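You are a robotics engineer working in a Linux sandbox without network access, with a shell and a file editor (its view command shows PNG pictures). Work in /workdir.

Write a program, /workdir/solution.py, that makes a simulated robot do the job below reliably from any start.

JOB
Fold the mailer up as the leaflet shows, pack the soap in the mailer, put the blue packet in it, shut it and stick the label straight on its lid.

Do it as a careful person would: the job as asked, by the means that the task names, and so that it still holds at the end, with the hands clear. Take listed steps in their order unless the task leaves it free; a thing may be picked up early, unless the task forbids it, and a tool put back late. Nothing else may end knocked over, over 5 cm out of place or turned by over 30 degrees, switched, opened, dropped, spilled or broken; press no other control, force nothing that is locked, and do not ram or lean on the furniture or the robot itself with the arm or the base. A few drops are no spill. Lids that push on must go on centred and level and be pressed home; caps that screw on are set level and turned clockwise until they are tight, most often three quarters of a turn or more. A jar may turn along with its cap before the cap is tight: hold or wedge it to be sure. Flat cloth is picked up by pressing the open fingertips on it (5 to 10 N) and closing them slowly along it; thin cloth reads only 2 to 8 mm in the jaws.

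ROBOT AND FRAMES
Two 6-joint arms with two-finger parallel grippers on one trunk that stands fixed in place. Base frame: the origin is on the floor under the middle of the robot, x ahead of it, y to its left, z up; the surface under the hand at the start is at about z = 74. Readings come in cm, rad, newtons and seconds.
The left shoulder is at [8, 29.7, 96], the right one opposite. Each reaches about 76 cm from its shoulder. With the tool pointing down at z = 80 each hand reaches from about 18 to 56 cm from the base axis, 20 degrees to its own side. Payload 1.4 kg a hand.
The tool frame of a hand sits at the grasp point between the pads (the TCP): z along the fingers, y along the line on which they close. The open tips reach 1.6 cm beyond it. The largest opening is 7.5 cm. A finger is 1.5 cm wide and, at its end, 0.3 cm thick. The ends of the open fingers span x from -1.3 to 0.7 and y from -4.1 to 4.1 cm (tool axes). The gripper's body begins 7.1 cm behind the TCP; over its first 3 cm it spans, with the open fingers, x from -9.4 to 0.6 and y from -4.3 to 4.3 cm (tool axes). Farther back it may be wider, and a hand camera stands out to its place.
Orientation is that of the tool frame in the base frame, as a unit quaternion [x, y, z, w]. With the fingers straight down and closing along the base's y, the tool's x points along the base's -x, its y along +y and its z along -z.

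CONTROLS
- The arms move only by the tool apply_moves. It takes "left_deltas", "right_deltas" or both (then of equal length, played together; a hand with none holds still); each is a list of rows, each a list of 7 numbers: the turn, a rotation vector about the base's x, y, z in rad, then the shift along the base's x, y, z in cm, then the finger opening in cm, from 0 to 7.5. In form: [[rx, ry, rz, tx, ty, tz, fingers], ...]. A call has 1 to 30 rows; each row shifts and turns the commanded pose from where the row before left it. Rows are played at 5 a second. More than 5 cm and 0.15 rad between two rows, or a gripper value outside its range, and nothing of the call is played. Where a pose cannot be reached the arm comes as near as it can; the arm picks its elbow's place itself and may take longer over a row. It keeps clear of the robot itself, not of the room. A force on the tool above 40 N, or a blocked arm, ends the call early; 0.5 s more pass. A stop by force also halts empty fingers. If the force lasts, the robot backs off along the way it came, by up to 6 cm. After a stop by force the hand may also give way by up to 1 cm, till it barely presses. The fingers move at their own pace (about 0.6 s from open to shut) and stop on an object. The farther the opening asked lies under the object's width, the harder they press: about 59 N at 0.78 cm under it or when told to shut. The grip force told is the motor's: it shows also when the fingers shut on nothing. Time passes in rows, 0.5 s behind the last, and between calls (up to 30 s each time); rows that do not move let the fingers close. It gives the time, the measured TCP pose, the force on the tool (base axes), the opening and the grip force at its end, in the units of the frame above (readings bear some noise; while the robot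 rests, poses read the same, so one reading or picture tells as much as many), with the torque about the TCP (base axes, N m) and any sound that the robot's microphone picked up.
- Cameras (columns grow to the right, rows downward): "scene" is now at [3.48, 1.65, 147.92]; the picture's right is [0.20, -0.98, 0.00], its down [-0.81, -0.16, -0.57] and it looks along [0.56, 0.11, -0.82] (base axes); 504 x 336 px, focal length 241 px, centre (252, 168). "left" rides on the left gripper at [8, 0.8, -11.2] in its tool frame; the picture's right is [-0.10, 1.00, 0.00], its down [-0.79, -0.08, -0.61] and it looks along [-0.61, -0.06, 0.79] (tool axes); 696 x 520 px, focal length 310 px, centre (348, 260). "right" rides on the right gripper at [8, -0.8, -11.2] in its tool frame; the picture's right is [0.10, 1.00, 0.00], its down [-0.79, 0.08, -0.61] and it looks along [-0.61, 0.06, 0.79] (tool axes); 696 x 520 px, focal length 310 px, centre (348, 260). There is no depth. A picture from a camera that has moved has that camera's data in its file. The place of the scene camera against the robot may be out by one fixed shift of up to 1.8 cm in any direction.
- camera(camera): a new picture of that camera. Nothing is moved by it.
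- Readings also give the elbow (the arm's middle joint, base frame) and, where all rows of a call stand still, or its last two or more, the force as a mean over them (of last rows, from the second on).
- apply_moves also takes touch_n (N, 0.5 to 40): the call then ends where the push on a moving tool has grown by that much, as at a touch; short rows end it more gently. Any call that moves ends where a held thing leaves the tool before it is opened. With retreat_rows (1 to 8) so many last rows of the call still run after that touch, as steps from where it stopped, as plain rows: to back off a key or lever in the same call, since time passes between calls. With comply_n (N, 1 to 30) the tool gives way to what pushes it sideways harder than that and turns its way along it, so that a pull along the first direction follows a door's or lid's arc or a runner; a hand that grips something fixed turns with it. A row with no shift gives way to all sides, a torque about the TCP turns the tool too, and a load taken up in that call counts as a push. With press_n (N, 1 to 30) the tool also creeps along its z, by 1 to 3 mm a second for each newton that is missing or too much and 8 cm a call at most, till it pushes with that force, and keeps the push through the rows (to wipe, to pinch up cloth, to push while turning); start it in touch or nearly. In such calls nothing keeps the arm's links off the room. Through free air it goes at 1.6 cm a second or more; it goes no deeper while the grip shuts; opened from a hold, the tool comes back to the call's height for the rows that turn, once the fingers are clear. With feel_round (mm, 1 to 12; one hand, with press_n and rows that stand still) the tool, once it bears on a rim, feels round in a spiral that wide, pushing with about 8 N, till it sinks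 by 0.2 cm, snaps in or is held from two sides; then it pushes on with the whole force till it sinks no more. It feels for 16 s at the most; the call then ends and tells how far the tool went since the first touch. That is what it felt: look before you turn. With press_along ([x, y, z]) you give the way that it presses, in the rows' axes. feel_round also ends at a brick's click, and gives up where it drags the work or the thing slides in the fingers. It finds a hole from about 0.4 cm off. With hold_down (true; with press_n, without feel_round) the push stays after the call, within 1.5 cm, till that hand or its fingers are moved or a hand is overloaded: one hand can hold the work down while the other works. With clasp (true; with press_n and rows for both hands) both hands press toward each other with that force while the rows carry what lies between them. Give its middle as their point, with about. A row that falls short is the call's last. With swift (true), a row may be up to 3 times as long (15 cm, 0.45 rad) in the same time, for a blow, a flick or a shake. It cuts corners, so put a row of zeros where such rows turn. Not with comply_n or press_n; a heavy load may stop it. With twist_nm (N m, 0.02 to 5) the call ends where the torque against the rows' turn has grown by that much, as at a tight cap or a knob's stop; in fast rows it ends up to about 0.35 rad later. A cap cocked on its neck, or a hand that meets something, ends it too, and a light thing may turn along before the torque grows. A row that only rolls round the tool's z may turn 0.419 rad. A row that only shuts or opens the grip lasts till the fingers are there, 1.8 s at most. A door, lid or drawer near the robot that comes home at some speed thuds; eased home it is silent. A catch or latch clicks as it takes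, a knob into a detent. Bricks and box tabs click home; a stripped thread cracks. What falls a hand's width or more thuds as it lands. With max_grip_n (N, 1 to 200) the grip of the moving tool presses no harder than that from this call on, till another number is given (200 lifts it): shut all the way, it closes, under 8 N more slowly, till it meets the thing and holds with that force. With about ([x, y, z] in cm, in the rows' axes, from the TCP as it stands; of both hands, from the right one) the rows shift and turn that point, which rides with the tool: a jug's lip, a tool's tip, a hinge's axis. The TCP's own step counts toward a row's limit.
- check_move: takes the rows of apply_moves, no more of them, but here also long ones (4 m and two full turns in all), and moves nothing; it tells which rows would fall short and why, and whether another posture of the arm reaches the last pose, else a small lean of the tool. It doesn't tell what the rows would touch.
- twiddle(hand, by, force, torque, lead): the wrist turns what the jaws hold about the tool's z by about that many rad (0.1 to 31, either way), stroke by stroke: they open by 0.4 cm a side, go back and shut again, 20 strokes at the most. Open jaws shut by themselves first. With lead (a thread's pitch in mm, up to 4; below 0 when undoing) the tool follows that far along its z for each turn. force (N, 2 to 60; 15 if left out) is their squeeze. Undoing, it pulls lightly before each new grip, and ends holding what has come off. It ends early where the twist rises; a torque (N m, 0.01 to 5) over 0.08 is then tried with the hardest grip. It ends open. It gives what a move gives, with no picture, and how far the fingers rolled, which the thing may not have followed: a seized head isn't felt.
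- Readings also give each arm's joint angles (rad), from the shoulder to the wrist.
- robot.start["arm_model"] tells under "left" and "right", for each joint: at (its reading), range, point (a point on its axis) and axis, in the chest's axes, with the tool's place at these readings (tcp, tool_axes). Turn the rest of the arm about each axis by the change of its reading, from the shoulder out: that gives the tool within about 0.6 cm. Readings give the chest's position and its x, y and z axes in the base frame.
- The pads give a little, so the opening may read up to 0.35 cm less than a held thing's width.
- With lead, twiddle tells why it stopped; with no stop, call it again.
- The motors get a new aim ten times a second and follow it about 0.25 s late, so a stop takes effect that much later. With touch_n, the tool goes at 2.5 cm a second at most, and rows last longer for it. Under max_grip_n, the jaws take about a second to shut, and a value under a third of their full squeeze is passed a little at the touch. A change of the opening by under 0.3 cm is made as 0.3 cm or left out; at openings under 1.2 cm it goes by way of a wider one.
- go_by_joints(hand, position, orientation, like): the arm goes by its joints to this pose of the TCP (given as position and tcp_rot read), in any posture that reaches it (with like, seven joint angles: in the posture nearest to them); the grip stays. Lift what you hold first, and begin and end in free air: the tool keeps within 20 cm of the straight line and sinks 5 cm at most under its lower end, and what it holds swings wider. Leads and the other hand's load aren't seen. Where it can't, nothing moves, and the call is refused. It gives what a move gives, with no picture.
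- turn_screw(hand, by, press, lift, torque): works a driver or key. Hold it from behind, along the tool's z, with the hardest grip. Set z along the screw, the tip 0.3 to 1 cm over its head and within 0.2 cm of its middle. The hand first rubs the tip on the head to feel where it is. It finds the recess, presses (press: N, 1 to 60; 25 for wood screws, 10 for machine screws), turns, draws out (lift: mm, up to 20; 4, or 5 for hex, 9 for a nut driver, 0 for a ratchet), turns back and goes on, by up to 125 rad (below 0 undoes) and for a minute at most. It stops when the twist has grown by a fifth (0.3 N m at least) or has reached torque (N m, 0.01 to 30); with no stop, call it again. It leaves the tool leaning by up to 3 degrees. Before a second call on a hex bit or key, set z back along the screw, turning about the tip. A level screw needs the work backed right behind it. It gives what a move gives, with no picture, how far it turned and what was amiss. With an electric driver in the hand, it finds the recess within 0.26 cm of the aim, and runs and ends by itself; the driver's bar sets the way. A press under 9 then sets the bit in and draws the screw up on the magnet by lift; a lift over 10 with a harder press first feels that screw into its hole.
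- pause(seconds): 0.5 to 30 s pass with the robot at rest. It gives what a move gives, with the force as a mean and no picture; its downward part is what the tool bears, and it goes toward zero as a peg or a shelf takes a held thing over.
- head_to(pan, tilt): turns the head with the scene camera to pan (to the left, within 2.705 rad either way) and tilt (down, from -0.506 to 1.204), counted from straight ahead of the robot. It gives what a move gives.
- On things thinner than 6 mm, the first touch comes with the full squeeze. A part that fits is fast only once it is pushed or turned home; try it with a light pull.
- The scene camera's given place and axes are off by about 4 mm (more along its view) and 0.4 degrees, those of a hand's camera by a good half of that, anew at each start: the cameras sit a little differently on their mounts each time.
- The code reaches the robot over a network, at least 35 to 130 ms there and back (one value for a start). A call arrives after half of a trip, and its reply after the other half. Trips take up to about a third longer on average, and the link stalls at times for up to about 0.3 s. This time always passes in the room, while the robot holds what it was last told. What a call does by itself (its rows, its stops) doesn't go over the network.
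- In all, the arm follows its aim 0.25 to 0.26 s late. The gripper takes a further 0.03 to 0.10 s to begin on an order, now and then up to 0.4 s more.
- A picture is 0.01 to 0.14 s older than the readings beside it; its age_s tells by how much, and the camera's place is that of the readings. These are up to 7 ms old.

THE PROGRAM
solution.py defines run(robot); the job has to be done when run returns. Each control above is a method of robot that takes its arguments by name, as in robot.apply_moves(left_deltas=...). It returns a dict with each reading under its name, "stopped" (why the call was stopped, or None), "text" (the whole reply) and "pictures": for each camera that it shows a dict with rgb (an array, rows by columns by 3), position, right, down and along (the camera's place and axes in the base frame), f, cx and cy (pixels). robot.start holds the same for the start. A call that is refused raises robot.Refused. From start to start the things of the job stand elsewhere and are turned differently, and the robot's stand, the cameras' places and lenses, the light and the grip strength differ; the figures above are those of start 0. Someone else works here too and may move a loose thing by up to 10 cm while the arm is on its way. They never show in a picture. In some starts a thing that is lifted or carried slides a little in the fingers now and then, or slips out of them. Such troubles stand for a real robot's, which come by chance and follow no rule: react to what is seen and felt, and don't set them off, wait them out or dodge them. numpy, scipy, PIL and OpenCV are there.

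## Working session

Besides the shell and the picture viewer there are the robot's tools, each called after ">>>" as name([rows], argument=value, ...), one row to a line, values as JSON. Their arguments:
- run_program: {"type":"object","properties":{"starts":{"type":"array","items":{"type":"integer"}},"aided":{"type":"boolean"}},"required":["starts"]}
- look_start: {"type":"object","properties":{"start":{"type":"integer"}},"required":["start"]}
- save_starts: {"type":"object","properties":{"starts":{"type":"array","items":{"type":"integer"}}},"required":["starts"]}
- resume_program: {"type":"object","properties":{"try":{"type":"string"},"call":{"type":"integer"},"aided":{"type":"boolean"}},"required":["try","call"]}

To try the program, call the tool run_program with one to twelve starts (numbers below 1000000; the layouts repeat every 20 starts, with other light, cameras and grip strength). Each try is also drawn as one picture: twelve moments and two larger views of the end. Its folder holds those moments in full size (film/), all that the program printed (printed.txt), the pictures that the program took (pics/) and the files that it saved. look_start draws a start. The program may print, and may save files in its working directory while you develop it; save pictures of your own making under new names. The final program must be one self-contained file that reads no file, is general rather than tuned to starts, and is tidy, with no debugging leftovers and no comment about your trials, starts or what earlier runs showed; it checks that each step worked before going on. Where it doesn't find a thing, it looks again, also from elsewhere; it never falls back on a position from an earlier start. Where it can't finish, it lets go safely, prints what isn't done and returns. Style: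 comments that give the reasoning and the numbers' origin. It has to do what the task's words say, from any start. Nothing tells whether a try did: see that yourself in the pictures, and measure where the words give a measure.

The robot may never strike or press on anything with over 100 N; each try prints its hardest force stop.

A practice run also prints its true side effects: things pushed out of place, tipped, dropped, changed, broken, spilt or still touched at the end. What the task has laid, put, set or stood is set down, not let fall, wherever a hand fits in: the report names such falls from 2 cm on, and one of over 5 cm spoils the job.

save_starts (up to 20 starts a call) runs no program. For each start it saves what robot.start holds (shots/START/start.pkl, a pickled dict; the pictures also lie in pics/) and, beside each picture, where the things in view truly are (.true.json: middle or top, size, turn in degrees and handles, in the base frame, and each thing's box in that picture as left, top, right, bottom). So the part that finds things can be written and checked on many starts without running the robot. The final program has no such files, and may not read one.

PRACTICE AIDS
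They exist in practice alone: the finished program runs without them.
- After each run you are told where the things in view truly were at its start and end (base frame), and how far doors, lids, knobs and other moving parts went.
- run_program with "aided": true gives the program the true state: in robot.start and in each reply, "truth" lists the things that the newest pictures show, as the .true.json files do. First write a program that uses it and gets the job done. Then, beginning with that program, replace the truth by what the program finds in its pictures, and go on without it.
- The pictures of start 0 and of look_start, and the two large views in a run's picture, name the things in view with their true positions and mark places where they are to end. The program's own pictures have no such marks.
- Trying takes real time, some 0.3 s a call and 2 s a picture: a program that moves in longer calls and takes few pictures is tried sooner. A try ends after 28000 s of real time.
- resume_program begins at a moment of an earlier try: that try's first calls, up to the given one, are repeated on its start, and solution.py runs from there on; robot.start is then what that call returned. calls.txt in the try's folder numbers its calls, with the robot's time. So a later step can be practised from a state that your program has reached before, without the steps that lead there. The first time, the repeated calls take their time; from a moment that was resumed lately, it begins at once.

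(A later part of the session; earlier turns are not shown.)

```bash
cd /workdir && cat dev/lib/f_tray.py
```

```text
# --------------------------------------------------------------------------- folding the tray
# A crease springs back to about 0.6 of the angle at which it has been held for some seconds. So
# each flap is folded to about 140 degrees, and then stands nearly square.

MIDDLE = np.array([0.0, 3.84, 0.0])     # of the smallest circle round the flat blank
WALLS = ("front", "back")


def arc(x, crease, radius, angle, toward=1):
    """A point of a wall that is folded by angle about its crease at y = crease."""
    a = np.radians(angle)
    return x, crease + toward * radius * np.cos(a), CARD / 2 + radius * np.sin(a)


def keyed(key, table):
    """Interpolate the columns of a table whose first column is the key."""
    keys, *columns = np.array(table, float).T
    return [np.interp(key, keys, column) for column in columns]


def pressing(frame, points, gap=0.0):
    """(cost, pose) options for pressing on card at these points.

    Pitched by 12 degrees, the hand has its wrist over the fingertips and does not give way.
    """
    tilts = [(0, 12), (0, 19), (0, 6), (0, 26)] + ([] if gap else [(7, 12), (-7, 12)])
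    return [(0.04 * np.hypot(lean, pitch - 12) + 0.15 * k, frame @ hand(x, y, CARD, yaw, lean, pitch, gap, TOE)[0])
            for k, (x, y) in enumerate(points) for yaw in range(-180, 180, 15) for lean, pitch in tilts]


def hold(rig, arm, points, gaps, force, beside=(), lid_angles=(), height=3.0):
    """Pin the blank to the table at one of the points, clear of the other hand and of the lid.

    The wider the fingers' gap, the better they keep the blank from turning.
    """
    options = [(1.5 * cost + 0.3 * (max(gaps) - gap), [(T, gap)])
               for gap in gaps for cost, T in pressing(rig.mailer.frame, points, gap)]
    states = [rig.mailer.changed(dict(back=angle, rock=0)) for angle in lid_angles]
    (T, gap), = rig.choose(arm, options, states, placed(rig.mailer.frame, rig.other(arm), beside))
    rig.travel(arm, shift(z=height) @ T, gap)
    rig.go(arm, shift(z=0.3) @ T, speed=6)
    rig.press(arm, force)
    rig.expect(dict(rock=0))


def blank_way(rig, goal):
    """Rows of (x, y, yaw) of the blank's middle that take it to goal past the feeder and the clutter."""
    start, end = (np.r_[at(F, MIDDLE)[:2], yaw_of(F)] for F in (rig.mailer.frame, goal))
    edge = at(inv(rig.mailer.frame), rig.mailer.balls()[:, :3])
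    fixed = [block for name, block in rig.blocks.items() if name not in GOODS]
    ways = []
    for spin in np.array([0, 360, -360]) + wrap(end[2] - start[2]):
        last = np.r_[end[:2], start[2] + spin]
        ways.append([start, last])
        for x in range(-8, 9, 4):           # or by way of a place with room to turn
            for y in range(-12, 17, 4):
                pivot = end[:2] + [x, y]
                ways.append([start, np.r_[pivot, start[2]], np.r_[pivot, last[2]], last])
    best = (np.inf, None)
    for way in ways:
        legs = np.linalg.norm(np.diff(way, axis=0) * [1, 1, 0.2], axis=1)
        if legs.sum() < best[0]:
            rows = np.vstack([np.linspace(a, b, int(leg / 1.5) + 2)[1:] for a, b, leg in zip(way, way[1:], legs)])
            points = np.vstack([at(blank_frame(row), edge) for row in rows])
            room = min(block.gaps(as_balls(points)).min() for block in fixed)
            cost = legs.sum() + 20 * max(1.5 - room, 0)
            if cost < best[0]:
                best = (cost, np.vstack([start, rows]))
    return best[1]


def blank_frame(row):
    return on_table(*row) @ shift(*-MIDDLE)


def slide_blank(rig, goal):
    """Slide and turn the blank to goal, under a fingertip of each hand."""
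    for _ in range(15):
        off = inv(goal) @ rig.mailer.frame
        if np.linalg.norm(at(off, MIDDLE) - MIDDLE) < 1.5 and abs(yaw_of(off)) < 5:
            return
        rows = blank_way(rig, goal)
        rows = rows[:max(np.count_nonzero(np.abs(rows[:, 2] - rows[0, 2]) < 55), 2)]
        while not drag(rig, rows):
            if len(rows) == 2:
                raise Failed("the blank is out of reach")
            rows = rows[:2 * len(rows) // 3]
    raise Failed("the blank does not follow the hands")


# A pressed panel rubs on the table at its corners, so only the small ones follow a fingertip round a turn.
SMALL_PANELS = np.array([(end * x, y, 0) for end in (1, -1)
                         for x, y in ((11, -7.5), (12, 0), (17.5, 0), (11, 7.5), (10, 16))])
BETWEEN_WALLS = np.array([(x, 0, 0) for x in (-17.5, -12, -2, 2, 12, 17.5)])


def leading(way):
    """Aim ahead of each waypoint by what the soft wrist trails as it drags: up to 2.4 cm."""
    steps = np.diff([at(T, FINGERTIP) for T, _ in way], axis=0)
    lags = np.interp(np.cumsum(np.linalg.norm(steps, axis=1)), [0, 0.6, 4.3], [0, 1.2, 2.4])
    return [moved(shift(*lag * unit(step)), grip) for grip, step, lag in zip(way[1:], steps, lags)]


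def drag(rig, rows):
    """One stroke along these rows, if the hands can make it."""
    frames = [blank_frame(rows[k]) for k in np.unique(np.linspace(0, len(rows) - 1, 7).round().astype(int))]
    mailers = [rig.mailer.moved(frame) for frame in frames]
    midway = blend(frames[0], frames[-1], 0.5)
    ways, points = {}, SMALL_PANELS if rig.mailer["front"] < 45 else BETWEEN_WALLS
    for arm in rig.arms:
        handy = 38, rows[:, 1].mean() + 13 * arm.side, TABLE
        nearest = points[np.argsort(np.linalg.norm(at(midway, points) - handy, axis=1))[:3], :2]
        options = [(cost, [(shift(z=0.3) @ frame @ T, 0) for frame in frames])
                   for cost, T in pressing(np.eye(4), nearest)]
        try:
            ways[arm] = rig.choose(arm, [(cost, way[:1] + leading(way)) for cost, way in options],
                                   mailers, ways.get(rig.left, ()))
        except Failed:
            return False
        points = points[np.linalg.norm(at(frames[0], points) - ways[arm][0][0][:3, 3], axis=1) > 18]
    for arm in rig.arms:
        rig.travel(arm, shift(z=2.7) @ ways[arm][0][0], 0)
        rig.engage(arm)
    if alike(rig.see().frame, frames[0], 1, 3):         # else it has been moved meanwhile
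        rig.follow({arm: way[:1] for arm, way in ways.items()})
        rig.follow({arm: [STAY] * 5 + way[1:] + [STAY] for arm, way in ways.items()}, 4,
                   press_n=5, press_along=[0, 0, -1])
        rig.follow({arm: [(shift(z=3) @ arm.here, 0)] for arm in rig.arms})
        rig.see(guesses=[mailer.state for mailer in mailers[::-3]])
    for arm in rig.arms:
        arm.command, arm.anchor = arm.reading.copy(), None
    return True


def scoop(out, z, yaw=4, lean=12, pitch=0):
    """The heel of the outer fingertip, this far out from the flat tuck flap's side edge."""
    return hand(7.72 + out, 22.9, z, yaw, lean, pitch, 5, HEEL, 1)


# Aimed 2.1 cm into that edge, the heel presses it with about 5 N and stays 0.4 cm under its aim.
# Friction takes the edge up about 0.4 cm: enough to dip the toe, swing it underneath and lean.
SCOOPING = [(-2.1, 0.7), (-2.1, 1.0, 2, 12, 18), (-1.5, 1.3, -12, 25, 25), (-1, 1.45, -8, 42, 30)]


def under_tuck(angle, out=-0.8):
    """That finger under the edge, with the whole lid raised by angle. It turns to face the rising lid."""
    yaw, pitch = keyed(angle, [(20, -8, 30), (70, 12, 20)])
    return hand(*arc(7.72 + out, WALL_Y, 16.3, angle), yaw, 42, pitch, 5, TOE, 1, 1.5)


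RAISING = [under_tuck(angle) for angle in range(14, 70, 11)]        # any farther, the lid meets the holding arm
BENT = 18       # a lid bent up this far can rock the front edge high enough for a finger to pass under


def scoop_lid(rig, arm):
    rig.engage(arm)
    # The fingertip has to skim the table, so feel where that is.
    rig.move(arm, [scoop(0.7, 3), scoop(0.7, 0.6)])
    rig.settle(arm, placed(arm.anchor, arm, [scoop(0.7, 0.6)])[0][0])
    rig.feel(arm, shift(z=-1.3) @ arm.aim, 4, 0.7)
    table = arm.anchor @ shift(z=rig.fingertip(arm, HEEL, 1)[2])
    rig.press(rig.other(arm), 30)       # anew, for a stop ends the other hand's push too
    # It leaves the table slowly: only then does its push pass from the table to the edge.
    for rows, speed in ([(0.7, -0.3), (0.7, -0.3), (-2.1, -0.3)], 1.5), (SCOOPING[:1], 0.5), (SCOOPING[1:], 3.5):
        rig.follow({arm: placed(table, arm, [scoop(*row) for row in rows]) + [STAY]}, speed)
    rig.move(arm, RAISING)
    rig.wait(2.5)
    rig.move(arm, RAISING[:0:-1] + [under_tuck(24, 2.5), under_tuck(30, 4)])
    rig.see(["back"], [dict(back=24), dict(back=3)])


def lift_lid(rig):
    """Nothing of the flat blank can be gripped: first bend its whole lid up off the table."""
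    left, right = rig.arms
    if rig.mailer["back"] > BENT:
        return
    slide_blank(rig, rig.sites["lift"])
    rig.approach(left, scoop(0.7, 3))
    rig.engage(left)
    # This far from the lid the hand can stand upright; leaning, it would push the blank sideways.
    hold(rig, right, [(4, -2.5), (5, -2)], [7], 12, [scoop(*row) for row in SCOOPING] + RAISING, [68])
    pinned = rig.see().frame
    for _ in range(3):
        scoop_lid(rig, left)
        if rig.mailer["back"] > BENT or not alike(rig.mailer.frame, pinned, 2, 5):
            break
    left.anchor = None
    rig.lift_off(right, 6)
    if rig.mailer["back"] <= BENT:
        raise Failed("the lid did not come up")


def under_front(rock, depth, gap, out, lean):
    """The lower finger reaching under the front wall's edge, with the blank rocked back."""
    grip = hand(*arc(4.5, WALL_Y, 15.55, rock, -1), 90, lean + min(rock - 24, 0), 35, gap, 0, -1, depth / 0.82)
    return moved(shift(0.7 * depth, -out), grip)


def front_grip(angle, gap=0, radius=2.6, x=5.0, pitch=30):
    """The fingers astride the front wall, which is folded by angle."""
    return hand(*arc(x, -WALL_Y, radius, angle, -1), 90, angle - 90, pitch, gap)


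def see_walls(rig):
    """Look at the blank, which lies on its floor or has rocked back onto its bent lid."""
    return rig.see([*WALLS, "rock"], [dict(front=front, rock=rock) for front in (rig.mailer["front"], 30)
                                      for rock in (0, rig.mailer["back"])])


def fold_front(rig):
    """Pressing the bent lid flat rocks the front wall off the table; pinch it and fold it over."""
    left, right = rig.arms
    if see_walls(rig)["front"] > 60:
        return
    lift_lid(rig)
    bend = rig.mailer["back"]
    rig.approach(right, under_front(bend, -2, 4, 1.2, -10))
    rig.engage(right)
    (T, _), = rig.choose(left, [(cost, [(T, 0)]) for cost, T in pressing(rig.mailer.frame, [(-4, 17)])],
                         [rig.mailer.changed(dict(back=0, rock=0))], [(right.here, 4)])
    rig.travel(left, shift(*(8 * UP - rig.mailer.frame[:3, 1])) @ T, 0)
    rig.go(left, shift(z=0.3) @ T, speed=6)
    rig.engage(left)
    rig.expect(dict(rock=bend))
    rock = rig.see(["back", "rock"])["rock"]
    rig.engage(right)
    rig.move(right, [under_front(rock, 0.8, 4, 1.2, -10), under_front(rock, 2.7, 3.8, 0.2, -20)])
    rig.lift_off(left, 9)
    rig.approach(left, hand(22, 12, 12, 0, 20, 15))
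    rig.pinch(right, 25, "front wall")

    def grip(angle, radius, gap=0):
        return front_grip(angle, gap, radius, 4.5, 35)

    right.anchor = right.anchor @ shift(y=1.5)
    rig.move(right, [grip(70, 4.2), grip(90, 4.2)])
    rig.mailer = rig.mailer.moved(right.anchor).changed(dict(front=86, rock=0))
    rig.carry(right, grip(90, 4.2), rig.sites["walls"])
    # With the crease set down on the table, the floor lies against it and the wall folds.
    rig.feel(right, shift(z=-2.7) @ right.aim, 5, 1.5)
    radius = rig.fingertip(right)[2] - CARD / 2
    rig.move(right, [grip(angle, radius) for angle in (102, 110, 122, 130, 138, 146)])
    rig.wait(10)
    rig.move(right, [grip(angle, radius) for angle in (130, 110, 88)])
    rig.move(right, [(None, 6.5), STAY])        # wide, for the lid's weight rocks the blank back again
    rig.move(right, [grip(92, 11, 6.5)])
    right.anchor = None
    if see_walls(rig)["front"] <= 60:
        raise Failed("the front wall did not stay up")


def behind_lid(angle, x=5.5):
    """The shut fingers under the lid and back wall, which are folded as one by angle."""
    radius, lean, pitch = (np.interp(angle, *keys) for keys in (
        ([100, 130], [15.6, 11]), ([30, 130], [48, 8]), ([30, 80], [15, 0])))
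    return hand(*arc(x, WALL_Y, radius, angle), 0, lean, pitch, 0, TOE)


BESIDE_LID = [hand(x, 22, z, 0, 48, 15, 0, TOE) for x, z in ((11, 4), (9.5, 2), (5.5, 2))]


def fold_back(rig):
    left, right = rig.arms
    if not alike(see_walls(rig).frame, rig.sites["walls"], 3, 8):
        slide_blank(rig, rig.sites["walls"])
    if rig.mailer["back"] > 72:
        return
    rig.approach(left, BESIDE_LID[0])
    rig.engage(left)
    hold(rig, right, [(17.5, 0), (17.5, -1.5)], [4.5, 2.5], 25, [behind_lid(angle) for angle in (60, 90, 120, 148)],
         range(60, 141, 10), 3 + 0.12 * rig.mailer["rock"])
    rig.see(WALLS)
    rig.engage(left)
    rig.move(left, BESIDE_LID + [behind_lid(angle) for angle in range(28, 149, 10)], 8)
    rig.wait(10)
    rig.move(left, [behind_lid(angle) for angle in range(140, 55, -10)], 8)
    left.anchor = None
    rig.see(WALLS, [dict(back=82), dict(back=55), {}])
    rig.lift_off(right)
    if not alike(rig.mailer.frame, rig.sites["walls"], 3, 8):
        raise Failed("the blank slid away under the hand")
    if rig.mailer["back"] < 72:
        raise Failed("the back wall did not stay up")


def take_front(rig, arm):
    for _ in range(2):
        frame = rig.see(loose_creases(rig)).frame
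        # Near the trunk the hand has to lean away from it, and at arm's length toward it.
        above, astride = rig.choose(arm, [
            (0.08 * abs(lean), placed(frame @ shift(y=-0.5 - 0.07 * max(lean, 0)), arm,
                                      [front_grip(90 + lean, 5, radius) for radius in (7.5, 2.6)]))
            for lean in (-6, 0, 6, 12)])
        rig.travel(arm, *above)
    rig.engage(arm)
    rig.go(arm, *astride, speed=6)
    rig.pinch(arm, 25, "front wall")


def hold_front(rig, arm, angle, site):
    """Take the mailer to a site by its front wall, and hold it down there."""
    if arm.anchor is None:
        take_front(rig, arm)
    rig.move(arm, [front_grip(angle)])
    rig.carry(arm, front_grip(angle), site)
    rig.move(arm, [moved(shift(z=-0.3), front_grip(angle))])
    rig.expect(dict(front=angle))


def leave_front(rig, arm, angle):
    rig.move(arm, [front_grip(angle), front_grip(angle, 3)])
    rig.move(arm, [front_grip(angle, 3, 8)])
    arm.anchor = None


def fetch(rig, site):
    """Have the right hand bring the folded tray to a site, unless it lies there."""
    if not alike(rig.see().frame, site, 1.5, 6):
        hold_front(rig, rig.right, 90, site)
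        leave_front(rig, rig.right, 90)


def loose_creases(rig):
    """The creases that stand wherever they have sprung back to. A locked side holds the walls square."""
    return () if rig.mailer["inner+"] > 89 else WALLS


def pushing(panel, angles, point, attitude):
    """The shut fingers against a panel's outer face, their tip over a point of the flat blank."""
    P = folded(angles)[panel]
    T = hand(*at(P, [*point, 0]), *attitude)[0]
    balls = HAND_BALLS[HAND_BALLS[:, 4] != 0]
    p = at(inv(P) @ T, balls[:, :3])
    normals, offsets = PANEL_SIDES[panel]
    over = (p[:, :2] @ normals.T - offsets).max(1) < 0.5 * balls[:, 3]
    return shift(*-P[:3, 2] * np.max((p[:, 2] + balls[:, 3])[over], initial=0)) @ T, 0


# For each flap: where to push it, from which side the hand comes, and rows of (flap's angle, yaw,
# lean, pitch) that keep the hand clear of the lid and of the other hand. The ears are pushed low:
# higher up, the push would tip their wall and not fold them.
PUSHES = {
    "back ear+": ((13.0, 6.5), (3, 0, 2.5), [(-15, 10, 42, 0), (0, 10, 42, 0), (50, 3, 34, 29), (95, -4, 33, 32),
                                            (142, -4, 29, 39)]),
    "front ear+": ((13.0, -6.6), (3, 0, 2.5), [(-15, 34, 33, 21), (0, 34, 33, 21), (50, 33, 18, 21),
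                                              (95, 35, 10, 40), (142, 70, 10, 40)]),
    "wing+": ((11.6, 15.5), (3, 0, 1), [(-18, 95, 8, 42), (0, 95, 8, 42), (50, 95, -5, 42), (95, 95, -36, 42),
                                       (142, 85, -55, 42)]),
    "tuck": ((3, 24.1), (1, 0, 2.5), [(-10, 90, -35, 30), (36, 90, -35, 30), (80, 90, -12, 30),
                                      (142, 90, -30, 30)]),
}


def flap_way(flap, angles):
    """The fingers' way to a flap and round with it, with the other creases at these angles."""
    point, side, attitudes = PUSHES[flap]
    creases = {name: angles.get(name, 0) for name in (*WALLS, "lid")}
    way = [pushing(flap, {**creases, flap: angle}, point, keyed(angle, attitudes))
           for angle in (attitudes[0][0], *range(0, 150, 18))]
    return [moved(shift(*side), way[0])] + way


def fold_flap(rig, arm, flap, loose):
    """Fold an ear, a wing or the tuck flap, at this hand's end, while the other hand holds on."""
    name = flap.replace("+", arm.end)
    if rig.mailer[name] > 65:
        return
    rig.approach(arm, flap_way(flap, rig.mailer.state)[0])
    way = flap_way(flap, rig.see(loose).state)
    rig.engage(arm)
    rig.move(arm, way[:3], 7)
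    if "ear" in flap:
        rig.move(arm, way[3:], 7)
    elif not rig.push(arm, placed(arm.anchor, arm, way[3:])):       # a long crease holds the wrist back
        raise Failed(f"the {flap.strip('+')} does not give")
    rig.wait(6)
    rig.move(arm, way[:4:-1] + [moved(shift(*1.3 * np.array(PUSHES[flap][1])), way[5])], 8)
    arm.anchor = None
    # A front ear has only card behind it, however it stands; the side wall's click will vouch for it.
    angles = (84,) if "front" in flap else (84, 30, 0)
    if rig.see(loose, [{name: angle} for angle in angles])[name] < 65:
        raise Failed(f"the {flap.strip('+')} did not stay folded")


def fold_ears(rig, arm):
    """Fold in the two ears at this hand's end, while the other hand holds the front wall."""
    holder = rig.other(arm)
    hold_front(rig, holder, 84, rig.sites["ears" + arm.end])
    for ear in ("back ear+", "front ear+"):
        fold_flap(rig, arm, ear, ["back"])
    if arm is rig.left:         # else the holder stays for the side wall
        leave_front(rig, holder, 84)


def lid_grip(pitch, gap=0, out=0, back=90):
    """The fingers round the upright lid, coming from the side across the flat wing."""
    return moved(shift(y=WALL_Y) @ rx(back - 90), hand(6.3 + out, 0, 9.3 + 0.5 * out, 90, 0, pitch, gap))


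STEEP, LEVEL = 55, 72       # pitches of that grip: steep, it holds better but pinches the tuck flap too


def take_lid(rig, pitch):
    """Pinch the lid with the left hand, stand it upright and hold the mailer down by it."""
    left = rig.left
    for _ in range(2):
        back = rig.see(loose_creases(rig))["back"]
        rig.approach(left, lid_grip(pitch, 4, 7, back))
    rig.engage(left)
    rig.move(left, [lid_grip(pitch, 4, 0, back)], 8)
    rig.pinch(left, 40, "lid")
    rig.move(left, [lid_grip(pitch), moved(shift(z=-0.5), lid_grip(pitch))], 4)
    rig.expect(dict(back=90, lid=0))


def leave_lid(rig, pitch):
    rig.move(rig.left, [lid_grip(pitch), STAY, (None, 4), STAY, lid_grip(pitch, 4, 8)], 8)
    rig.left.anchor = None


# --------------------------------------------------------------------------- the double side walls
# A side has three creases: under its outer wall, under its narrow rim and under its inner wall.

LOCKED = (90, 81, 99)
SPRUNG = [(0, 0, 0), (25, 0, 0), (52, 0, 0), (52, 35, 10), (52, 55, 20), (52, 52, 64)]  # let go at any stage
HALF_ROLLED = (92, 60, 20)
TIPPED = 14                 # how far the mailer is tipped to get a finger under a flat side
# Rows of (sum of the three angles, the hand's lean, pitch and gap, how far out on the blank the
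# inner fingertip is, and how far under the card). At first the side's edge rests on that finger's
# back; later its tip pushes, and the hand opens so that the other comes down behind the outer wall.
ROLLING = [(0, 65, 3, 0, 17.9, 2.8), (60, 28, 9, 1, 18.2, 1.2), (90, 15, 13, 4.3, 18.5, 0.5),
           (110, 13, 15, 6.5, 18.7, 0.25), (150, 8, 18, 6.5, 19.1, 0.25), (200, 8, 22, 6.5, 19.1, 0.25),
           (245, 0, 24, 4.5, 19.1, 0.25)]


def side_creases(angles, end="+"):
    return {name + end: angle for name, angle in zip(("side", "rim", "inner"), angles)}


def under_side(angles, clear=0.0):
    """The inner finger under a side's far end."""
    lean, pitch, gap, out, under = keyed(sum(angles), ROLLING)
    return hand(*at(folded(side_creases(angles))["inner+"], [out, -2, -under - clear]), 0, lean, pitch, gap, 0, -1)


def tilt(angle, pivot):
    """Raises the +x end by angle about the line x = pivot."""
    return shift(x=pivot) @ ry(-angle) @ shift(x=-pivot)


def side_entry(angles, pivot):
    """The fingers' way in under the tipped mailer's side, low enough to pass however it sags."""
    low = moved(tilt(TIPPED, pivot), under_side(angles, 2.8))
    return drawn_back(low, 5.5), low


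def round_side(angle, gap):
    """The fingers round a side that has been rolled but is not locked, its outer wall at angle."""
    return moved(tilt(angle - 92, SIDE_X), hand(7.3, -2, 4, 0, 8, 22, gap))


def side_grip(gap, z=2.3):
    """The fingers astride a side's double wall."""
    return hand(9.0, -1.6, z, 0, 0, 24, gap)


def see_side(rig, arm, *likely):
    """The angles of the side at this hand's end."""
    mailer = rig.see(loose_creases(rig), [side_creases(angles, arm.end) for angles in (*likely, *SPRUNG, LOCKED)])
    return np.array([mailer[name] for name in side_creases(LOCKED, arm.end)])


def roll(rig, arm, angles, *stages):
    """Lead the side's far end on from these angles through the stages. Returns the last angles."""
    for stage in np.maximum(angles, stages):
        rig.move(arm, [under_side(between) for between in np.linspace(angles, stage, 7)[1:]])
        angles = stage
    return angles


def raise_side(rig, arm, angles, holding, pivot):
    """Stand a side's outer wall up and begin to roll the rest over. Returns its angles.

    The other hand tips the mailer about x = pivot, so that this one can get under the side.
    holding(k) is its grip, from k = 0 (tipped) to 1 (down again).
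    """
    holder = rig.other(arm)
    rolled = sum(angles) > 150      # a finger under its end would then push the outer wall outward
    entry = (drawn_back(round_side(angles[0], 7), 5), round_side(angles[0], 7)) if rolled else side_entry(angles, pivot)
    rig.approach(arm, entry[0])
    rig.see(loose_creases(rig))
    rig.engage(arm)
    if rolled:
        rig.move(holder, [holding(1)], 5)
        rig.move(arm, [*entry] + [round_side(angle, 4.8) for angle in np.linspace(angles[0], 92, 5)])
        return np.r_[92, angles[1:]]

    def together(k):
        return (moved(tilt(TIPPED * (1 - k), pivot), under_side(np.maximum(angles, (10 + 50 * k, 0, 0)))),
                moved(tilt(-TIPPED * (1 - k), -pivot), holding(k)))

    under, held = zip(*map(together, np.linspace(0, 1, 5)))
    rig.move(holder, held[:1], 5)
    rig.move(arm, [*entry, under[0]])
    rig.follow({arm: placed(arm.anchor, arm, under[1:]), holder: placed(holder.anchor, holder, held[1:])}, 6)
    if holder.gap < CARD / 2:
        raise Failed("the mailer slipped out of the fingers")
    angles = roll(rig, arm, np.maximum(angles, (60, 0, 0)), (92, 15, 12), HALF_ROLLED)
    if see_side(rig, arm, angles)[0] < 70:
        raise Failed("a side wall did not come up")
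    return angles


def lock_side(rig, arm, angles):
    """Roll the inner wall down, and squeeze the double wall until its tab clicks into the floor's slot.

    A hard squeeze drags the tab across the floor, but tilts the rim; under a light one the rim can
    settle, and a push down seats the tab.
    """
    heard = rig.clicks
    rig.engage(arm)
    roll(rig, arm, angles, (92, 92, 30), (92, 92, 65))
    for _ in range(4):
        for gap, z in ((3, 1.9), (2.2, 1.8), (1.2, 2.2)):
            if gap < arm.gap_command:
                rig.move(arm, [side_grip(gap, z), STAY], 3, max_grip_n=45)
        rig.move(arm, [side_grip(0)] + [STAY] * 8, 4, max_grip_n=7)
        if arm.gap < 2 * CARD:
            raise Failed("a side wall got away")
        for z in (1.8, 1.3, 0.8):
            if rig.clicks == heard:
                rig.move(arm, [side_grip(0, z), STAY], 2)
        rig.move(arm, [(None, 1.6)])
        rig.move(arm, [side_grip(1.6)], 4)
        if rig.clicks > heard:
            return
    # Let it spring open between the fingers, or it would cling to them.
    rig.move(arm, [round_side(92, 4.8), round_side(52, 4.8), round_side(52, 7), drawn_back(round_side(52, 7), 5)])
    rig.expect(side_creases(SPRUNG[-1], arm.end))
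    raise Failed("a side wall did not click into the floor")


def expect_locked(rig, arm):
    rig.expect(dict.fromkeys((*WALLS, "front ear" + arm.end, "back ear" + arm.end), 90))
    rig.expect(side_creases(LOCKED, arm.end))


def first_side(rig):
    left, right = rig.arms
    angles = see_side(rig, right)
    if tuple(angles) != LOCKED:
        hold_front(rig, left, 84, rig.sites["side+"])
        # Lifted, the mailer hangs from its front wall at 78 degrees. Set down, that wall is pressed
        # down and square; its ear then rubs on the outer wall and keeps it so.
        angles = raise_side(rig, right, angles,
                            lambda k: moved(tilt(1.5 * k, 20), front_grip(78 if k == 0 else 84 + 7 * k)), -20)
        rig.expect({"front": 90, **side_creases(angles)})
        leave_front(rig, left, 90)
        take_lid(rig, STEEP)        # while the back wall leans, its ear's corner stands in the rim's way
        lock_side(rig, right, angles)
        rig.pinch(right, 15, "side wall")
        leave_lid(rig, STEEP)
    expect_locked(rig, right)


def hold_side(rig):
    """Have the right hand pinch the locked right side, by which it can carry the mailer."""
    right = rig.right
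    if right.anchor is None:
        rig.approach(right, side_grip(4, 9))
        rig.see()
        rig.engage(right)
        rig.move(right, [side_grip(4, 9), side_grip(4)])
        rig.pinch(right, 15, "side wall")


def second_side(rig):
    left, right = rig.arms
    rig.approach(left, hand(22, -2, 16, 0, 25, 10))
    angles = see_side(rig, left)
    hold_side(rig)
    if tuple(angles) != LOCKED:
        rig.carry(right, side_grip(0), rig.sites["side-"])
        lock_side(rig, left, raise_side(rig, left, angles, lambda k: side_grip(0, 2.3 - 0.3 * k), -9.5))
        leave_side(rig, left)
    expect_locked(rig, left)
    rig.carry(right, side_grip(0), rig.sites["pack"])
    leave_side(rig, right)


def leave_side(rig, arm):
    rig.move(arm, [(None, 4)])
    rig.move(arm, [side_grip(4, 9)])
    arm.anchor = None
    rig.rest(arm)
```

```bash
cd /workdir && cat dev/lib/e_rig.py
```

```text
# --------------------------------------------------------------------------- moving

def hand(x, y, z, yaw=0, lean=0, pitch=0, gap=0, tip=0.0, finger=0, up=0.0):
    """A (pose, gap) for the right hand that has a point of its fingers at x, y, z.

    Unturned, it points down, closes along x and has its camera toward -y. lean tilts the wrist
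    along the closing line and pitch toward the camera. The point lies tip along the fingertips'
    edge and up over it: midway between the pads, or on that of finger +1 or -1.
    """
    T = shift(x, y, z) @ rz(yaw) @ ry(lean) @ rx(pitch) @ rz(90) @ DOWN
    return T @ shift(-tip, finger * gap / 2, up - TIP), gap


def moved(T, grip):
    return T @ grip[0], grip[1]


def drawn_back(grip, distance):
    return grip[0] @ shift(z=-distance), grip[1]


def mirrored(arm, T):
    """Poses are written for the right hand; the left takes their mirror image."""
    return T if arm.side < 0 else np.diag([-1, 1, 1, 1]) @ T @ np.diag([1, -1, 1, 1])


def placed(frame, arm, way):
    return [(None if T is None else frame @ mirrored(arm, T), gap) for T, gap in way]


STAY = (None, None)
DETOURS = ((0, 0, 6), (0, 7, 3), (-5, 0, 5), (0, 0, 14), (0, 12, 10), (-7, 8, 8), (0, 0, 21), (0, 20, 6),
           (-4, 14, 18), (-12, 0, 14), (0, 12, 0), (6, 8, 0))       # ahead, outward and up
LEVEL_DETOURS = tuple(product((-15, -12.5, -10, -5, 0), (0, 8, 16, 24, 32)))
MORE_DETOURS = tuple(product((-15, -10, -5, 0), (-8, 0, 8, 16), (2, 9, 16)))
PANS = (0.1, 0.5, -0.35)    # the head's usual turn, and those for another look


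class Rig:
    """The robot, moved and read in true (calibrated) coordinates."""

    def __init__(self, robot):
        self.robot = robot
        self.left, self.right = Arm("left", robot.start), Arm("right", robot.start)
        self.arms = self.left, self.right
        self.reply = robot.start
        self.scene_fix = np.eye(4)
        self.pan = None
        self.mailer = None          # the latest estimate of its state
        self.clicks = 0             # how many have been heard
        self.blocks = {}            # other things to keep clear of
        self.table = None           # the outline of the table top
        self.packed = {}            # the goods that are in the mailer, in its frame
        self.label_grip = None      # how the right hand holds the label, while it does
        self.sites = {}             # where the mailer is to lie for each stage

    def note(self, reply):
        self.reply = reply
        self.clicks += reply["text"].count("click")
        for arm in self.arms:
            arm.take_reading(reply)
        return reply

    def steps(self, ways, speed):
        """For each arm, the (reading, gap) that it is to have after each row.

        The arms pass their (pose, gap) waypoints in step; None keeps what went before. speed is
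        in cm a second; a hand turns 3 degrees in the time that it goes 1 cm.
        """
        steps = {arm: [] for arm in ways}
        last = {arm: (arm.command, arm.gap_command) for arm in ways}
        for k in range(max(map(len, ways.values()))):
            legs, count = {}, 1
            for arm, way in ways.items():
                T, gap = way[k] if k < len(way) else (None, None)
                A, B = last[arm][0], last[arm][0] if T is None else arm.to_reading(T)
                last[arm] = B, last[arm][1] if gap is None else float(gap)
                legs[arm] = A, B
                d, w = map(np.linalg.norm, step_between(A, B))
                count = max(count, int(np.ceil(max(d / min(speed / 5, 4.0),
                                                   w / min(np.radians(3 * speed / 5), 0.13)))))
            for arm, (A, B) in legs.items():
                steps[arm] += [(blend(A, B, (i + 1) / count), last[arm][1]) for i in range(count)]
        return steps

    def follow(self, ways, speed=10.0, **options):
        """Play the waypoints. Returns why the robot stopped early, or None."""
        steps = self.steps(ways, speed)
        while any(steps.values()):
            for arm, ahead in steps.items():
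                starts = [arm.command] + [T for T, _ in ahead]
                options[arm.name + "_deltas"] = [
                    [*np.concatenate(step_between(A, B)[::-1]).tolist(), gap]
                    for A, (B, gap) in zip(starts, ahead[:30])]
            stopped = self.note(self.robot.apply_moves(**options))["stopped"]
            row = re.search(r"row (\d+)", stopped or "")
            played = max(int(row[1]), 1) if row else 30
            for arm in self.arms:
                if stopped and arm not in steps:        # a stop makes both hands aim at where they are
                    steps[arm] = [(arm.command, arm.gap_command)] * len(steps[self.other(arm)])
            for arm, ahead in steps.items():
                arm.command, arm.gap_command = ahead[:played][-1]
                steps[arm] = ahead[played:]
                if stopped:
                    if steps[arm]:      # first make up what the hand was behind
                        steps[arm][:0] = [(blend(arm.reading, arm.command, t), arm.gap_command) for t in (0.6, 1)]
                    arm.command = arm.reading.copy()
            # Card that slides off a pushing finger is reported as a held thing that got away.
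            if stopped and "left the tool" not in stopped:
                return stopped
        return None

    def go(self, arm, T=None, gap=None, speed=10.0, **options):
        return self.follow({arm: [(T, gap)]}, speed, **options)

    def feel(self, arm, T, force, speed):
        """Go toward T until the hand meets something. Returns whether it did.

        The joints' friction can pass for a touch, so only a second stop at the same place counts.
        """
        last = None
        for _ in range(8):
            if not self.go(arm, T, speed=speed, touch_n=force):
                return False
            if last is not None and np.linalg.norm(arm.reading[:3, 3] - last) < 0.15:
                break
            last = arm.reading[:3, 3]
        return True

    def push(self, arm, way, speed=8.0):
        """Follow the waypoints against a load, aiming ahead by what the soft wrist gives sideways."""
        for T, gap in way:
            for _ in range(4):
                give = at(inv(arm.here) @ arm.aim, FINGERTIP)[:2]
                if self.go(arm, T @ shift(*np.clip(give, -4, 4)), gap, speed):      # 4 cm are about 18 N
                    raise Failed(f"the {arm.name} hand was stopped")
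                short = np.linalg.norm(at(arm.here, FINGERTIP) - at(T, FINGERTIP))
                if short < 0.6:
                    break
            if short > 1.5:
                return False
        return True

    def settle(self, arm, T, within=0.08):
        """In free air: take out what friction and sag leave between the aim and the tool."""
        for _ in range(3):
            if np.linalg.norm(at(arm.here, FINGERTIP) - at(T, FINGERTIP)) < within:
                break
            arm.command = blend(arm.command, arm.reading, 0.7)
            self.go(arm, T)

    def swing(self, arm, T, gap=None, start=None):
        """Waypoints to T along which the joints turn evenly, and so stay within their ranges."""
        a = arm.joints(arm.command) if start is None else arm.motor_joints(start)
        b = arm.motor_joints(T)
        count = int(np.abs((b - a) * [1.2, 1.2, 1, 1, 1, 0.8]).max() / 0.1) + 1
        return [(arm.to_true(arm.frames(a + (b - a) * (k + 1) / count)[-1]), gap)
                for k in range(count)]

    def other(self, arm):
        return self.right if arm is self.left else self.left

    def gaps(self, arm, balls, mailer=None, others=None):
        """name -> each ball's distance from that part of the room.

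        mailer and others (the other arm's balls) stand in for how these are now.
        """
        other, mailer = self.other(arm), mailer or self.mailer
        if others is None:
            others = arm_balls(other, other.here, other.gap)
        gaps = {name: block.gaps(balls) for name, block in self.blocks.items()}
        gaps["table"] = balls[:, 2] - balls[:, 3] - TABLE
        # The robot holds a hand back when it comes within about 2 cm of the robot's own parts.
        gaps["trunk"] = TRUNK.gaps(balls) - 2.0
        gaps["arm"] = ball_gaps(balls, others) - 2.0
        if mailer is not None:
            gaps.update(panel_gaps(mailer, balls))
        return gaps

    def choose(self, arm, options, mailers=(), beside=()):
        """The way, out of (cost, way) options, that best keeps its distance and stays in reach.

        mailers are the mailer's states along the way (or, for one pose, while the hand stays
        there), and beside is the other arm's way. The fingertips are meant to touch.
        """
        other = self.other(arm)
        others = np.vstack([arm_balls(other, T, gap) for T, gap in beside or [(self.rest_pose(other), 0)]])
        mailers = list(mailers) or [self.mailer]
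        best, chosen = -np.inf, None
        for cost, way in sorted(options, key=lambda option: option[0]):
            room = min([2.0] + [10 * arm.slack(T) - 0.8 for T, _ in way])
            for k in range(max(len(way), len(mailers))):
                if room - cost <= best:
                    break
                balls = arm_balls(arm, *way[min(k, len(way) - 1)])
                for name, gap in self.gaps(arm, balls, mailers[min(k, len(mailers) - 1)], others).items():
                    allowance = TOUCHING if name in PANELS or name == "table" else -0.8 * (name in self.blocks)
                    room = min(room, (gap + allowance).min())
            if room - cost > best and room > -0.6:
                best, chosen = room - cost, way
        if chosen is None:
            raise Failed(f"no room for the {arm.name} hand")
        return chosen

    def over_table(self, points):
        """How far the outermost of the points is within the table's edge."""
        return min(cv2.pointPolygonTest(self.table, (float(x), float(y)), True) for x, y, _ in points)

    def clearance(self, arm, balls):
        return min(gap.min() for gap in self.gaps(arm, balls).values())

    def route(self, arm, goal, gap, detours=DETOURS):
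        """Waypoints of a short way to goal that keeps clear of everything known."""
        start, gaps = arm.aim, {arm.gap} if len(arm.load) else {gap, arm.gap_command}

        def balls(T):
            return np.vstack([arm_balls(arm, T, g) for g in gaps] + [as_balls(at(T, arm.load))])

        for name, room in self.gaps(arm, arm_balls(arm, goal, gap)).items():
            if room.min() < -0.7:
                raise Failed(f"the {name} is in the {arm.name} hand's way")
        ends = [(T[:3, 3], self.clearance(arm, balls(T))) for T in (start, goal)]

        def shortfall(T):
            """By how much the hand is too near to something: 2 cm are wanted, but less near the ends."""
            wanted = min([2.0] + [room - 0.2 + 0.15 * np.linalg.norm(T[:3, 3] - p) for p, room in ends])
            return wanted - self.clearance(arm, balls(T))

        def leg(A, B):
            """The waypoints, and the worst shortfall along them."""
            way = self.swing(arm, B, gap, A)
            last, worst = A, 0.0
            for T, _ in way:
                last, worst = T, max(worst, shortfall(blend(last, T, 0.5)), shortfall(T))
                if worst > 1:
                    break
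            return way, worst

        # The shortest path by poses round the ends and the middle; a leg is checked once it is on it.
        poses = [shift(x, y * arm.side, z) @ blend(start, goal, t) for t in (0, 0.5, 1) for x, y, z in detours]
        poses += [shift(x, y * arm.side) @ goal for x, y in LEVEL_DETOURS if len(arm.load)]
        poses = [start, goal] + [T for T in poses + [self.rest_pose(arm)]
                                 if arm.slack(T) > 0.02 and shortfall(T) < 1]
        places = np.array([T[:3, 3] for T in poses])
        lengths, legs = cdist(places, places) + 2, {}
        if len(arm.load):       # what is carried is kept low and well over the table, in case it slips
            lengths += [8 * max(p[2] - places[:2, 2].max(), 5 - self.over_table([p]), 0) for p in places]
        while True:
            total, before = dijkstra(lengths, indices=0, return_predecessors=True)
            if np.isinf(total[1]):
                if detours is DETOURS:
                    return self.route(arm, goal, gap, DETOURS + MORE_DETOURS)
                raise Failed(f"no free way for the {arm.name} hand")
            path = [(before[1], 1)]
            while path[0][0]:
                path.insert(0, (before[path[0][0]], path[0][0]))
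            if all(pair in legs for pair in path):
                return [waypoint for pair in path for waypoint in legs[pair]]
            for a, b in set(path) - set(legs):
                legs[a, b], worst = leg(poses[a], poses[b])
                lengths[a, b] += 50 * worst if worst <= 1 else np.inf

    def travel(self, arm, T, gap=None, speed=22.0):
        """Go through free air to T."""
        if arm.slack(T) < 0:
            raise Failed(f"a place is out of the {arm.name} hand's reach")
        gap = arm.gap_command if gap is None else gap
        try:
            way = self.route(arm, T, gap)
        except Failed:
            other = self.other(arm)
            if other.anchor is not None:
                raise
            self.follow({other: self.route(other, self.rest_pose(other), other.gap_command)}, speed)
            way = self.route(arm, T, gap)
        if self.follow({arm: way}, speed):
            raise Failed(f"the {arm.name} hand was stopped on its way")
        if np.linalg.norm(arm.command[:3, 3] - arm.reading[:3, 3]) > 0.4:
            # Pressing, and rows that fall short, shift the robot's own count of the command.
            arm.command = arm.reading.copy()
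            self.go(arm, T)

    def work_frame(self, arm):
        return self.mailer.frame if arm.anchor is None else arm.anchor

    def engage(self, arm):
        """From now on the hand is at work on the mailer as it now lies."""
        arm.anchor = self.mailer.frame

    def approach(self, arm, grip):
        """Travel to a pose given in the mailer's frame."""
        self.travel(arm, *placed(self.mailer.frame, arm, [grip])[0])

    def move(self, arm, way, speed=6.0, **options):
        """Play waypoints given in the mailer's frame."""
        if self.follow({arm: placed(self.work_frame(arm), arm, way)}, speed, **options):
            raise Failed(f"the {arm.name} hand was stopped")

    def pinch(self, arm, force, what):
        """Shut the fingers on card."""
        self.move(arm, [(None, 0)] * 5, max_grip_n=force)
        if arm.gap < CARD / 2:
            raise Failed(f"the {what} was missed")

    def carry(self, arm, grip, site):
        """Take the mailer to a site by the hand that grips it."""
        other, mailer = self.other(arm), self.mailer.moved(site @ inv(arm.anchor) @ self.mailer.frame)
        gaps = self.gaps(other, arm_balls(other, other.here, other.gap), mailer,
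                         arm_balls(arm, *placed(site, arm, [grip])[0]))
        if min(gap.min() for gap in gaps.values()) < 1:
            self.rest(other)
        self.mailer, arm.anchor = mailer, site
        self.move(arm, [grip], 8)
        if arm.gap < CARD / 2:
            raise Failed("the mailer slipped out of the fingers")

    def fingertip(self, arm, tip=0.0, finger=0):
        """Where a fingertip is, in the terms of hand()."""
        return at(mirrored(arm, inv(self.work_frame(arm)) @ arm.here), [tip, -finger * arm.gap / 2, TIP])

    def press(self, arm, force):
        """Press straight down, and go on pressing while the other hand works. The arm gives 1 cm under 20 to 60 N."""
        for _ in range(12):
            if arm.force[2] > force - 2:
                break
            if self.follow({arm: [(shift(z=(arm.force[2] - force - 3) / 70) @ arm.aim, None), STAY]}, 1):
                raise Failed(f"the {arm.name} hand was stopped as it pressed")
        self.engage(arm)

    def lift_off(self, arm, height=3.0):
        self.go(arm, shift(z=height) @ arm.aim)
        arm.command, arm.anchor = arm.reading.copy(), None

    def rest(self, arm):
        if not alike(arm.here, self.rest_pose(arm), 4, 15):
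            self.travel(arm, self.rest_pose(arm))

    def wait(self, seconds=0.5):
        self.note(self.robot.pause(seconds=seconds))

    def view(self, picture, camera):
        view = View(picture, camera, self.mailer.frame[:3, 3] if self.mailer else (40, 0, TABLE))
        if self.table is not None:
            view.keep_to(self.table)
        return view

    def look(self, arm):
        picture = self.robot.camera(camera=arm.name)["pictures"][arm.name]
        reading = camera_pose(picture) @ inv(arm.mount)
        view = self.view(picture, arm.camera_at(reading))
        view.reading = reading
        return view

    def overview(self, pan=PANS[0]):
        if pan != self.pan:
            self.note(self.robot.head_to(pan=pan, tilt=1.05))
            self.pan = pan
        picture = self.robot.camera(camera="scene")["pictures"]["scene"]
        return self.view(picture, camera_pose(picture) @ self.scene_fix)

    def expect(self, angles):
        self.mailer = self.mailer.changed(angles)

    def views(self):
        """Pictures of the mailer, from the head and from each hand that has it before its camera."""
        views = [self.overview()]
        for arm in self.arms:
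            x, y, z = at(inv(arm.camera_at(arm.reading)), self.mailer.frame[:3, 3])
            # A hand that presses hard bends its camera off the place that is read.
            if np.hypot(x, y) < 1.1 * z < 50 and np.linalg.norm(arm.force) < 15:
                views.append(self.look(arm))
        return views

    def see(self, loose=(), guesses=({},)):
        """Look where the mailer is now, and how the creases named in loose stand.

        guesses are the ways in which it may differ from what is expected; the best fit counts.
        """
        spreads = {"x": 1.0, "y": 1.0, "yaw": 4.0, **dict.fromkeys(loose, 6.0)}
        views = self.views()
        fits = [fit_mailer(views, self.mailer.changed(guess), spreads) for guess in guesses]
        if min(misfit(views[0], fit) for fit in fits) > 0.06:       # it may have been moved
            fits += [fit_mailer(views, search_mailer(views[0], self.mailer.changed(guess)), spreads)
                     for guess in guesses]
        # The first guess is the likeliest; another has to fit better by 3 square cm.
        best = fits[np.argmax([agreement(views, fit) + 3 * (k % len(guesses) == 0) for k, fit in enumerate(fits)])]
        if misfit(views[0], best) > 0.25:
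            raise Failed("the mailer does not look as it should")
        self.mailer = best
        return best

    def rest_pose(self, arm):
        """High and to the side: clear of the table's things and of the scene camera's view."""
        return shift(22, 52 * arm.side, 96) @ rz(50 * arm.side) @ DOWN


# --------------------------------------------------------------------------- calibration

def looking(arm, R, eye):
    """The tool's pose, turned as R, that has its camera at eye."""
    return shift(*eye - at(R, arm.mount[:3, 3])) @ R


def calibration_poses(arm, target, count):
    """Tool poses whose camera looks at the target, with wrist postures as unlike as can be."""
    rng = np.random.default_rng(0)
    options = []
    for _ in range(1500):
        R = rz(rng.uniform(-180, 180)) @ rx(rng.uniform(-35, 35)) @ ry(rng.uniform(-35, 25)) @ DOWN
        sight = R[:3, :3] @ unit([-0.4, 0, 0.92])       # the middle of what the fingers leave free
        T = looking(arm, R, target - rng.uniform(22, 32) * sight)
        hand = at(T, [[0, 0, 0], [10, 0, -12], [-9, 0, -8], [-4, 0, -20]])
        # Over the label feeder, and short of the leaflet that stands behind the blank.
        if T[2, 3] > TABLE + 11 and hand[:, 0].max() < 54 and hand[:, 0].min() > 20 \
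                and sight[2] < -0.65 and arm.slack(T) > 0.2:
            options.append(T)
    if len(options) < count:
        raise Failed("the mailer lies out of the hands' reach")
    postures = np.array([arm.joints(T) * [1.5, 1, 1, 1.5, 1.5, 0.7] for T in options])
    chosen = [int(np.argmax([T[2, 3] - 10 * T[2, 2] for T in options]))]
    while len(chosen) < count:
        chosen.append(int(np.linalg.norm(postures[:, None] - postures[chosen], axis=2).min(1).argmax()))
    return [options[k] for k in sorted(chosen, key=lambda k: postures[k, 5])]


def fit_errors(arms, shots, mailer):
    """Fit the arms' errors and the blank's place to camera poses measured against the blank.

    Each shot is (arm, tool reading, camera pose in the blank's frame, weights). Returns the
    blank and how badly each shot fits.
    """
    def unpack(v):
        errors = {arm: v[3 + 15 * k:18 + 15 * k] * Arm.SPREAD for k, arm in enumerate(arms)}
        return errors, Mailer(mailer["x"] + 3 * v[0], mailer["y"] + 3 * v[1], mailer["yaw"] + 3 * v[2])

    def misses(v):
        errors, blank = unpack(v)
        rows = []
        for arm, reading, camera, weights in shots:
            d, w = step_between(np.eye(4), inv(blank.frame @ camera) @ arm.camera_at(reading, errors[arm]))
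            rows.append(weights @ np.r_[d, np.degrees(w)])
        return np.array(rows)

    v = np.concatenate([np.zeros(3)] + [arm.error / Arm.SPREAD for arm in arms])
    v = least_squares(lambda v: np.r_[misses(v).ravel(), v], v, max_nfev=5).x
    errors, blank = unpack(v)
    for arm in arms:
        arm.error = errors[arm]
    return blank, np.sqrt((misses(v) ** 2).mean(1))


def sight_blank(rig):
    """A view from the head, and the flat blank as that view has it."""
    for pan in PANS:
        scene = rig.overview(pan)
        scene.keep_to(table_outline(scene))
        blank = find_blank(scene)
        if blank is not None:
            return scene, fit_mailer([scene], blank, dict(x=1, y=1, yaw=3))
    raise Failed("no flat mailer is in sight")


def calibrate(rig):
    """Find the flat blank and use it as a target to learn where hands and cameras truly are."""
    rig.scene_fix = np.eye(4)
    for arm in rig.arms:
        arm.error = np.zeros(15)
    rig.follow({arm: rig.swing(arm, rig.rest_pose(arm), 0) for arm in rig.arms}, 22)
    scene, first = sight_blank(rig)
    blank, shots = first, []
    for arm in rig.arms:
        for T in calibration_poses(arm, at(blank.frame, [0, 4, 0]), 7):
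            rig.follow({arm: rig.swing(arm, T) + [STAY] * 2}, 22)
            view = rig.look(arm)
            weights = locate_camera(view, blank, (40, 25, 12, 5, 3))
            if weights is not None:
                shots.append((arm, view.reading, inv(blank.frame) @ view.camera, weights))
                if sum(shot[0] is arm for shot in shots) == 1:
                    blank, _ = fit_errors(rig.arms, shots, blank)
        rig.follow({arm: rig.swing(arm, rig.rest_pose(arm))}, 22)
    if not alike(sight_blank(rig)[1].frame, first.frame, 0.3, 1):
        raise Failed("the blank was moved during the calibration")
    blank, misses = fit_errors(rig.arms, shots, blank)
    while misses.max() > 3:         # three times what the arm's own scatter explains
        del shots[misses.argmax()]
        blank, misses = fit_errors(rig.arms, shots, blank)
    if any(sum(shot[0] is arm for shot in shots) < 4 for arm in rig.arms):
        raise Failed("the hands' cameras did not see the blank well")
    told = scene.camera
    locate_camera(scene, blank, (8, 4, 3))
    rig.scene_fix = inv(told) @ scene.camera
    return blank
```

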